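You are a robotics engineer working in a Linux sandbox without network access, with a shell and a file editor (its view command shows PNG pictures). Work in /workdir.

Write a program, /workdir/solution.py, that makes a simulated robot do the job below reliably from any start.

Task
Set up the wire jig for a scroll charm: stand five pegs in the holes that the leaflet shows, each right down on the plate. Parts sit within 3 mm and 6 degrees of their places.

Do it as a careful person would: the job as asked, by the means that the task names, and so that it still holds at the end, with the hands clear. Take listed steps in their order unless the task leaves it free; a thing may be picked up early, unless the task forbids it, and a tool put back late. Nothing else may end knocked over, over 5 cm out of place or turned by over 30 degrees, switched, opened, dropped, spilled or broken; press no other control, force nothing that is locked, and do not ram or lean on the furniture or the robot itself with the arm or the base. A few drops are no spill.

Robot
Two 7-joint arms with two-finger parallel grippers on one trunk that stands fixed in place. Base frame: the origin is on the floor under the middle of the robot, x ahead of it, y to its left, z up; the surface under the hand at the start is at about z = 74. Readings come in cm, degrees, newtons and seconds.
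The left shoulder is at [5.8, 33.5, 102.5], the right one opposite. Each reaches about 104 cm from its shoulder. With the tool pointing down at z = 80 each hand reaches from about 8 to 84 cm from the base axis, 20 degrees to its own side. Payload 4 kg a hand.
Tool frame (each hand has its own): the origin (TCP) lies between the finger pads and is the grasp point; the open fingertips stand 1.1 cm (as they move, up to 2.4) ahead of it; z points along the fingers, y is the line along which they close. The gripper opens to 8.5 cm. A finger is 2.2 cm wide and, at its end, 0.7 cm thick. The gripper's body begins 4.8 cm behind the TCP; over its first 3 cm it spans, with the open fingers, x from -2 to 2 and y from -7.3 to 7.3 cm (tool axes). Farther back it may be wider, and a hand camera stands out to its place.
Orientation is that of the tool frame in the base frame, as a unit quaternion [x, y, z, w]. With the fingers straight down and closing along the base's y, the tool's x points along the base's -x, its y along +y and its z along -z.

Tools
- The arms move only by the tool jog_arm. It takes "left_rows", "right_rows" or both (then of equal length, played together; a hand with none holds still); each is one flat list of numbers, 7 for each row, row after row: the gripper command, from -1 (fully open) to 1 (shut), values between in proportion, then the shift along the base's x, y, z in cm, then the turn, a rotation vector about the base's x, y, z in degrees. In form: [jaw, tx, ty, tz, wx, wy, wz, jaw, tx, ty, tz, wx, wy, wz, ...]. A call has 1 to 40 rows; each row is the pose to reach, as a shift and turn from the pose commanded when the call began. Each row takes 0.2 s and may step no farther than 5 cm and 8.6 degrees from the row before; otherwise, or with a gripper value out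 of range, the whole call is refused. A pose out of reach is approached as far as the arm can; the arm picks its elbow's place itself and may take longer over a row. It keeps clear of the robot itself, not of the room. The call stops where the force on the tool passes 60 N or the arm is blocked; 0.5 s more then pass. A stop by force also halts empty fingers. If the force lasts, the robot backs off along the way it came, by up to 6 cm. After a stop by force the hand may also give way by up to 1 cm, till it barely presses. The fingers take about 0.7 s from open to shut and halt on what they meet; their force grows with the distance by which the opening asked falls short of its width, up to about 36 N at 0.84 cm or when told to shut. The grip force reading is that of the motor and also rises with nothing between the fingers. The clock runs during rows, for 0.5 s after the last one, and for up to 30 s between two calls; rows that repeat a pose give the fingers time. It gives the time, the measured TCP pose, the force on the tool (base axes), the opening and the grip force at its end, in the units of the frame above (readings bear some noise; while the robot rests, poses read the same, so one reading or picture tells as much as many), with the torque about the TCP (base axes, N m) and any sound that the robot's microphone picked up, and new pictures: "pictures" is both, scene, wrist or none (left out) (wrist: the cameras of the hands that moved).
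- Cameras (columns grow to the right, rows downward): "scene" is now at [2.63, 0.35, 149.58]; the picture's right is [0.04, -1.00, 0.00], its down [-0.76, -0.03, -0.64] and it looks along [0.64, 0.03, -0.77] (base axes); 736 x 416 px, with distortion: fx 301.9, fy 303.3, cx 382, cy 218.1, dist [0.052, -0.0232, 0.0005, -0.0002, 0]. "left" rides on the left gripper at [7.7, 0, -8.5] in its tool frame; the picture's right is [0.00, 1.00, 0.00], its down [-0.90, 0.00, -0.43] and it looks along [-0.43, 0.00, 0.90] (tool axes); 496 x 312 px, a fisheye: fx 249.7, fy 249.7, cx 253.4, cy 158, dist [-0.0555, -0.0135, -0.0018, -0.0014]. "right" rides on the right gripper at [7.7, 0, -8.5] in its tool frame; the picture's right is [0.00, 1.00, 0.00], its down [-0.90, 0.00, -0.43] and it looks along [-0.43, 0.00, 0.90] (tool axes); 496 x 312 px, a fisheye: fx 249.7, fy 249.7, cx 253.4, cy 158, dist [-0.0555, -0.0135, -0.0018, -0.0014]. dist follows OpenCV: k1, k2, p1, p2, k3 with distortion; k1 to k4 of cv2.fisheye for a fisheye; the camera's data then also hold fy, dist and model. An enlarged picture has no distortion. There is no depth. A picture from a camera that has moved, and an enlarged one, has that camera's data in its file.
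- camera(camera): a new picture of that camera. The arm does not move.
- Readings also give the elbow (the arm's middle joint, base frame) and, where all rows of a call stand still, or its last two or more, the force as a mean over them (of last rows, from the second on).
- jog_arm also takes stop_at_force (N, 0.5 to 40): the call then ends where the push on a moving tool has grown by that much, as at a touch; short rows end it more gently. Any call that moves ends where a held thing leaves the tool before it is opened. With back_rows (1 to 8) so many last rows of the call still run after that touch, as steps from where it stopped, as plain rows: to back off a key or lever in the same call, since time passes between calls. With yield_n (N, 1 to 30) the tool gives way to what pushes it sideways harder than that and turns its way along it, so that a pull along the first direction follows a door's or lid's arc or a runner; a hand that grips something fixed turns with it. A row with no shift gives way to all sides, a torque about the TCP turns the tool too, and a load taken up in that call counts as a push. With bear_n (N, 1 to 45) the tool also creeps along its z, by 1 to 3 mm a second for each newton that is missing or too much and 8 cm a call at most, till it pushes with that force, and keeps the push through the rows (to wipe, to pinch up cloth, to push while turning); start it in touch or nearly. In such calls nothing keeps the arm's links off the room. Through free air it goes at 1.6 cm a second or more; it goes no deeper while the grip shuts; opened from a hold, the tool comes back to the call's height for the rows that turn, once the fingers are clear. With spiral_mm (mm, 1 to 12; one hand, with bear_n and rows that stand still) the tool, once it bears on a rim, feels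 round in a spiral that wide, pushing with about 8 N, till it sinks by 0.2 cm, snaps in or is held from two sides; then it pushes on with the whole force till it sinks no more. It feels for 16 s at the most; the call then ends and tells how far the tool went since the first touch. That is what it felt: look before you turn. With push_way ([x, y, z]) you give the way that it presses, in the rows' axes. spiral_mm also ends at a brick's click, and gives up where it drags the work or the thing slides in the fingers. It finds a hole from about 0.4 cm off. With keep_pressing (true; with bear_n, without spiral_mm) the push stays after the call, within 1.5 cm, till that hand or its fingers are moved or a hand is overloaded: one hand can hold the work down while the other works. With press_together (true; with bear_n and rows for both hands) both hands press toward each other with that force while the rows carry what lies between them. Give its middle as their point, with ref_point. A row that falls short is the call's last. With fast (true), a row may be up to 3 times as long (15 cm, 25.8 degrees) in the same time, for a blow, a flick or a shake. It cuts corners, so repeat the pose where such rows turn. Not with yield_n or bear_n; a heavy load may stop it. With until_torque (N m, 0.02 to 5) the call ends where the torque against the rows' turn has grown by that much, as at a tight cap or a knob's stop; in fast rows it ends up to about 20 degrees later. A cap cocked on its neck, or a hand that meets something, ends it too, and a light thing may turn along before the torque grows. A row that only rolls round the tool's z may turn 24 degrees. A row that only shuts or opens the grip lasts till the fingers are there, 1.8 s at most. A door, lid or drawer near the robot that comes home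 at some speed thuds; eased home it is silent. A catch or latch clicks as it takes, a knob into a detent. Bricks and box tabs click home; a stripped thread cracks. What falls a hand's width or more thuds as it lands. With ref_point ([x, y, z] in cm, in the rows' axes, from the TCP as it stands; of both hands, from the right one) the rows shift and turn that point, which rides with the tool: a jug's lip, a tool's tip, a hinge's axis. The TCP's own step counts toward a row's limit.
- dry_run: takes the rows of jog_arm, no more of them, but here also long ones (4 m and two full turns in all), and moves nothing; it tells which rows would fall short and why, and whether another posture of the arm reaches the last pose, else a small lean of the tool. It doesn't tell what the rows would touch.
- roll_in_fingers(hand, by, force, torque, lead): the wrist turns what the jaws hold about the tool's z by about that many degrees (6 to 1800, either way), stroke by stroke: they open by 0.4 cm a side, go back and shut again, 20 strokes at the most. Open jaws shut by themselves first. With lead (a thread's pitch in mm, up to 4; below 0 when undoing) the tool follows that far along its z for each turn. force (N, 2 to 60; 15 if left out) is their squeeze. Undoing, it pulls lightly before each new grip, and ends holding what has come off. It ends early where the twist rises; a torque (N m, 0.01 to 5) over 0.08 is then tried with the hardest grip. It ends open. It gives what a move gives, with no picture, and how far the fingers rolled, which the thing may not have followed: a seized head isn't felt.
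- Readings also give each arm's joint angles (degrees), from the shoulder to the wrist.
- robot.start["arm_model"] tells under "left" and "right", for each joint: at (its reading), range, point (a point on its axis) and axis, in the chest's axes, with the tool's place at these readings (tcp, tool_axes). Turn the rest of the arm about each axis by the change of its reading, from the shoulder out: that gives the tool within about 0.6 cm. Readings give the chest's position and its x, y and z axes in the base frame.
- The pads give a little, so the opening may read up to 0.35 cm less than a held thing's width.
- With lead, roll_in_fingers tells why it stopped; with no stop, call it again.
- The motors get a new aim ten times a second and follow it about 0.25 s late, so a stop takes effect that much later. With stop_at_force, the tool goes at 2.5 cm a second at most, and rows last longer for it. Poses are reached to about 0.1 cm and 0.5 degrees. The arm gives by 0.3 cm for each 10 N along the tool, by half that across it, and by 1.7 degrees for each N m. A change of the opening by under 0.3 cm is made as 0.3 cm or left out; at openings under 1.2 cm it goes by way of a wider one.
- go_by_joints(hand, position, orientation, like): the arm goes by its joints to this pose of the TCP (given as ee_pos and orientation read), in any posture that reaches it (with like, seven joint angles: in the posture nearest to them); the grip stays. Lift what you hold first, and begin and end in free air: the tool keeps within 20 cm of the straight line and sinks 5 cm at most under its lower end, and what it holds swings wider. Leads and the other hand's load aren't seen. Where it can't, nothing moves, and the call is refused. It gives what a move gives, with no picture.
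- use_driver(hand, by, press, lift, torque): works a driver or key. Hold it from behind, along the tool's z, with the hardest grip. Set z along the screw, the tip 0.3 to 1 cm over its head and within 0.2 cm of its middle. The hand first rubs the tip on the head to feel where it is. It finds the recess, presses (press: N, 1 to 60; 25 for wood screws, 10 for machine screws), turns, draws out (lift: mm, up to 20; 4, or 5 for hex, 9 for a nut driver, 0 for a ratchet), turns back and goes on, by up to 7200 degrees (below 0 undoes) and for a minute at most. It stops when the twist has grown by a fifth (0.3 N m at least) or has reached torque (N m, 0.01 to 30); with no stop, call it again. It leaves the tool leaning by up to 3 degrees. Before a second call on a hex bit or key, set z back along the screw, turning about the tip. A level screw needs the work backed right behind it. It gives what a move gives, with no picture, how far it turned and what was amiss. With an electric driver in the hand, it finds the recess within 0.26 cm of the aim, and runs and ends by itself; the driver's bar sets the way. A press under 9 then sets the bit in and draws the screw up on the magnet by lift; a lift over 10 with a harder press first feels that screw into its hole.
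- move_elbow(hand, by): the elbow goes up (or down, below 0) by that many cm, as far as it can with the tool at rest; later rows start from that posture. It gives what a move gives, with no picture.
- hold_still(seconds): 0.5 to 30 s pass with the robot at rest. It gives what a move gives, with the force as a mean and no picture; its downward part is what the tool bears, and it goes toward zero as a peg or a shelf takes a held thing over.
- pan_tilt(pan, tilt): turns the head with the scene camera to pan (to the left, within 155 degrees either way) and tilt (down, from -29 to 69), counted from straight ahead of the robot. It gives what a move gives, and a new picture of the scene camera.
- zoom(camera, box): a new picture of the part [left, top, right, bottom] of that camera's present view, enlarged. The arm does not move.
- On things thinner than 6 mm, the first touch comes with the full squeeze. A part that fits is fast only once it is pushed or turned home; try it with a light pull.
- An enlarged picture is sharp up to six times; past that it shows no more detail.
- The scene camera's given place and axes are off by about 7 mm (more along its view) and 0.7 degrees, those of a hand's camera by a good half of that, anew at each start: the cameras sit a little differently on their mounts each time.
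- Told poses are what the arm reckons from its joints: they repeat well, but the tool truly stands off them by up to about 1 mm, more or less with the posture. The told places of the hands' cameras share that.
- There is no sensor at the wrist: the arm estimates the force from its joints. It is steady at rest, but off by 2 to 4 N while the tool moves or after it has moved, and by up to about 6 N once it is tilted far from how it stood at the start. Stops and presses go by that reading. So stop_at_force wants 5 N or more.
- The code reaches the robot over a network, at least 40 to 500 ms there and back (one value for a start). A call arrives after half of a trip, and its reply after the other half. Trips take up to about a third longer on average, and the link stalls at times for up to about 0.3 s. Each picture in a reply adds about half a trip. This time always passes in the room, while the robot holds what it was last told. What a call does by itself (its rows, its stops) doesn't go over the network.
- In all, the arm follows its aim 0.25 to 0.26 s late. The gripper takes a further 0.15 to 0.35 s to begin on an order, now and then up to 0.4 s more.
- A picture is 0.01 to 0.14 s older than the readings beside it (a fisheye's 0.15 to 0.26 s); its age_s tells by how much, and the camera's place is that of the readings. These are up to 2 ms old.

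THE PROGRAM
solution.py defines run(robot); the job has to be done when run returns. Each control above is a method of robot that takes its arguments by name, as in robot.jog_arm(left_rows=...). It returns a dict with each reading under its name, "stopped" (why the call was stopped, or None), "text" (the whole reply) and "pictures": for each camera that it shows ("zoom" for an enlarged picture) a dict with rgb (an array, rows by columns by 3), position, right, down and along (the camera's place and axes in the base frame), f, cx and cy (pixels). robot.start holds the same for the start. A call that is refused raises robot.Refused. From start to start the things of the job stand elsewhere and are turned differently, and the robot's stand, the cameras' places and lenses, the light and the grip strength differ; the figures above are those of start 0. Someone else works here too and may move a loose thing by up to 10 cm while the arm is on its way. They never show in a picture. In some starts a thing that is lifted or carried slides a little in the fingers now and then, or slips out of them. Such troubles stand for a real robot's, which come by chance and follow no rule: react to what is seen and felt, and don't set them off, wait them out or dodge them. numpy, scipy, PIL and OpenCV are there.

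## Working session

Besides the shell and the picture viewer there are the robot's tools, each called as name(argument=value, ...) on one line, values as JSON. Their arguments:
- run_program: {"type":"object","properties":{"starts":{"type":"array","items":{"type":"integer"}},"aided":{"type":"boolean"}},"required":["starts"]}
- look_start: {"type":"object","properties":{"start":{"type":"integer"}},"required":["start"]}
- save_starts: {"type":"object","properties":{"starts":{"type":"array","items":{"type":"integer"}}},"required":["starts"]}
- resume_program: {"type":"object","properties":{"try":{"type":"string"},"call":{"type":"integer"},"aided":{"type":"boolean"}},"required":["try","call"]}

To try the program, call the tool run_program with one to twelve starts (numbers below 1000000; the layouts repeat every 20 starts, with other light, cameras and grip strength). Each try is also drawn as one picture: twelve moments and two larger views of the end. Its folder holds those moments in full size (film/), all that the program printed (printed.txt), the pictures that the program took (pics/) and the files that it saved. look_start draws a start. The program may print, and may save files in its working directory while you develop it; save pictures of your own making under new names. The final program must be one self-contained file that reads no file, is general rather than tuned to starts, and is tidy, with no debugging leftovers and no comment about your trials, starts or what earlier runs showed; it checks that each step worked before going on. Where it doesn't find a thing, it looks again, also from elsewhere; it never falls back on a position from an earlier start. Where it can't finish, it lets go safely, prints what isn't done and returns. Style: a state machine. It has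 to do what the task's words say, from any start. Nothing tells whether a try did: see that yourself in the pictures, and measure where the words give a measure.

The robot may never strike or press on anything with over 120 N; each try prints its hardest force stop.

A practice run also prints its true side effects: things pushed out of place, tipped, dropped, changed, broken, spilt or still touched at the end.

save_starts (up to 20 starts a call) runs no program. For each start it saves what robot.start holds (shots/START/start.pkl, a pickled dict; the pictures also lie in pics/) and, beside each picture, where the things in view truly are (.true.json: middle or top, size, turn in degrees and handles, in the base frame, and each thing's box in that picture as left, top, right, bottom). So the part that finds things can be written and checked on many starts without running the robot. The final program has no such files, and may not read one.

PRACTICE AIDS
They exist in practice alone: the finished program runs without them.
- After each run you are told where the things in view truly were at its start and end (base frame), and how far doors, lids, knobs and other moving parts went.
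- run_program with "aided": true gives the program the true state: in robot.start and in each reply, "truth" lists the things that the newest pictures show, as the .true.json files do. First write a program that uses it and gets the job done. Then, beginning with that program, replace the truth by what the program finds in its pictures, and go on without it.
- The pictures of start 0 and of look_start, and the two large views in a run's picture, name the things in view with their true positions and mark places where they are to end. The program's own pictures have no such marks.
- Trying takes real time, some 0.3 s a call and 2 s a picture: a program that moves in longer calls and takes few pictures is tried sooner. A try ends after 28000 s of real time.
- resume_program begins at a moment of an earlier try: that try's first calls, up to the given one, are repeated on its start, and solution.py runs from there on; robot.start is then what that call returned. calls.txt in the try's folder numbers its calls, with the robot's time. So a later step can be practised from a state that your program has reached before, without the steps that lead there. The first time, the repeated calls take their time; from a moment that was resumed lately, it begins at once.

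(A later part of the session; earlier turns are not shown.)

View /workdir/pics/m.png

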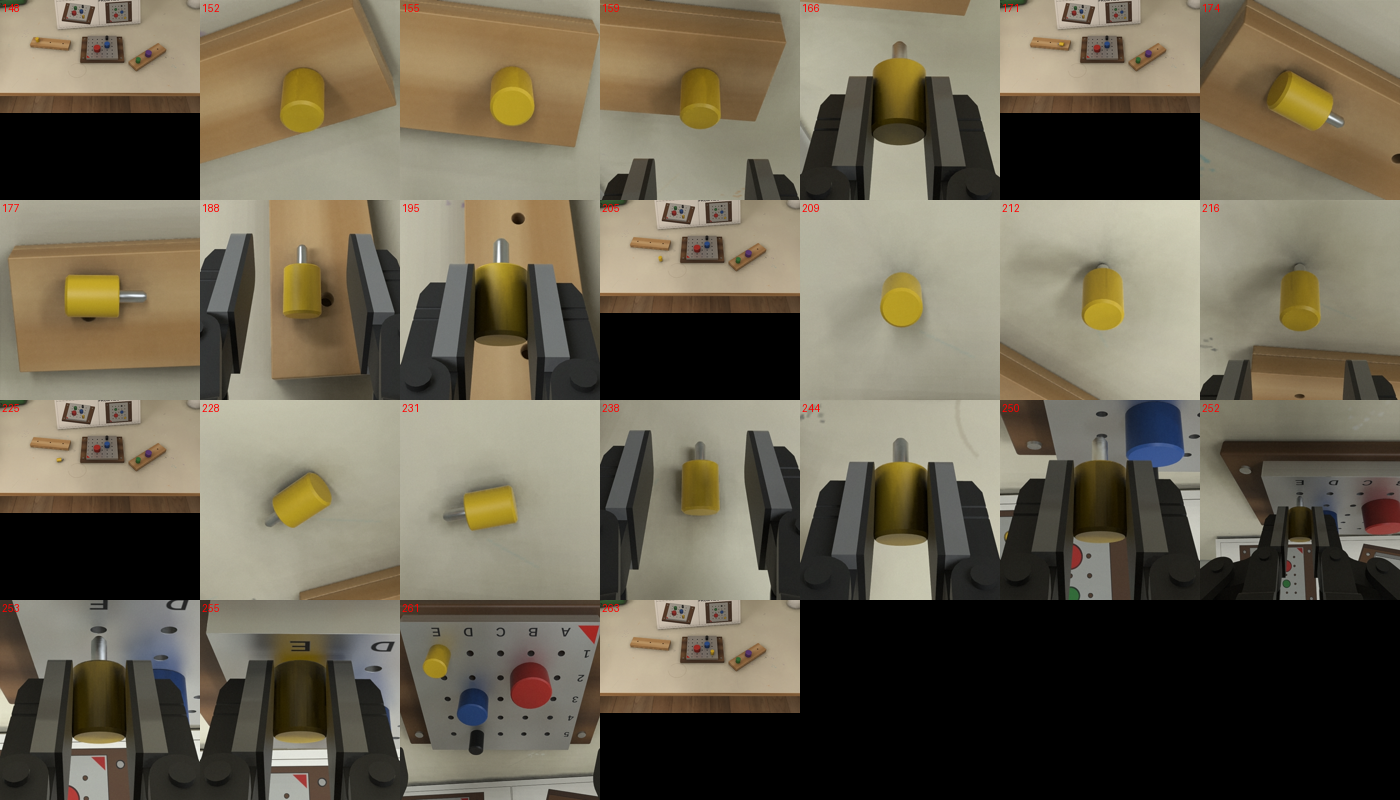

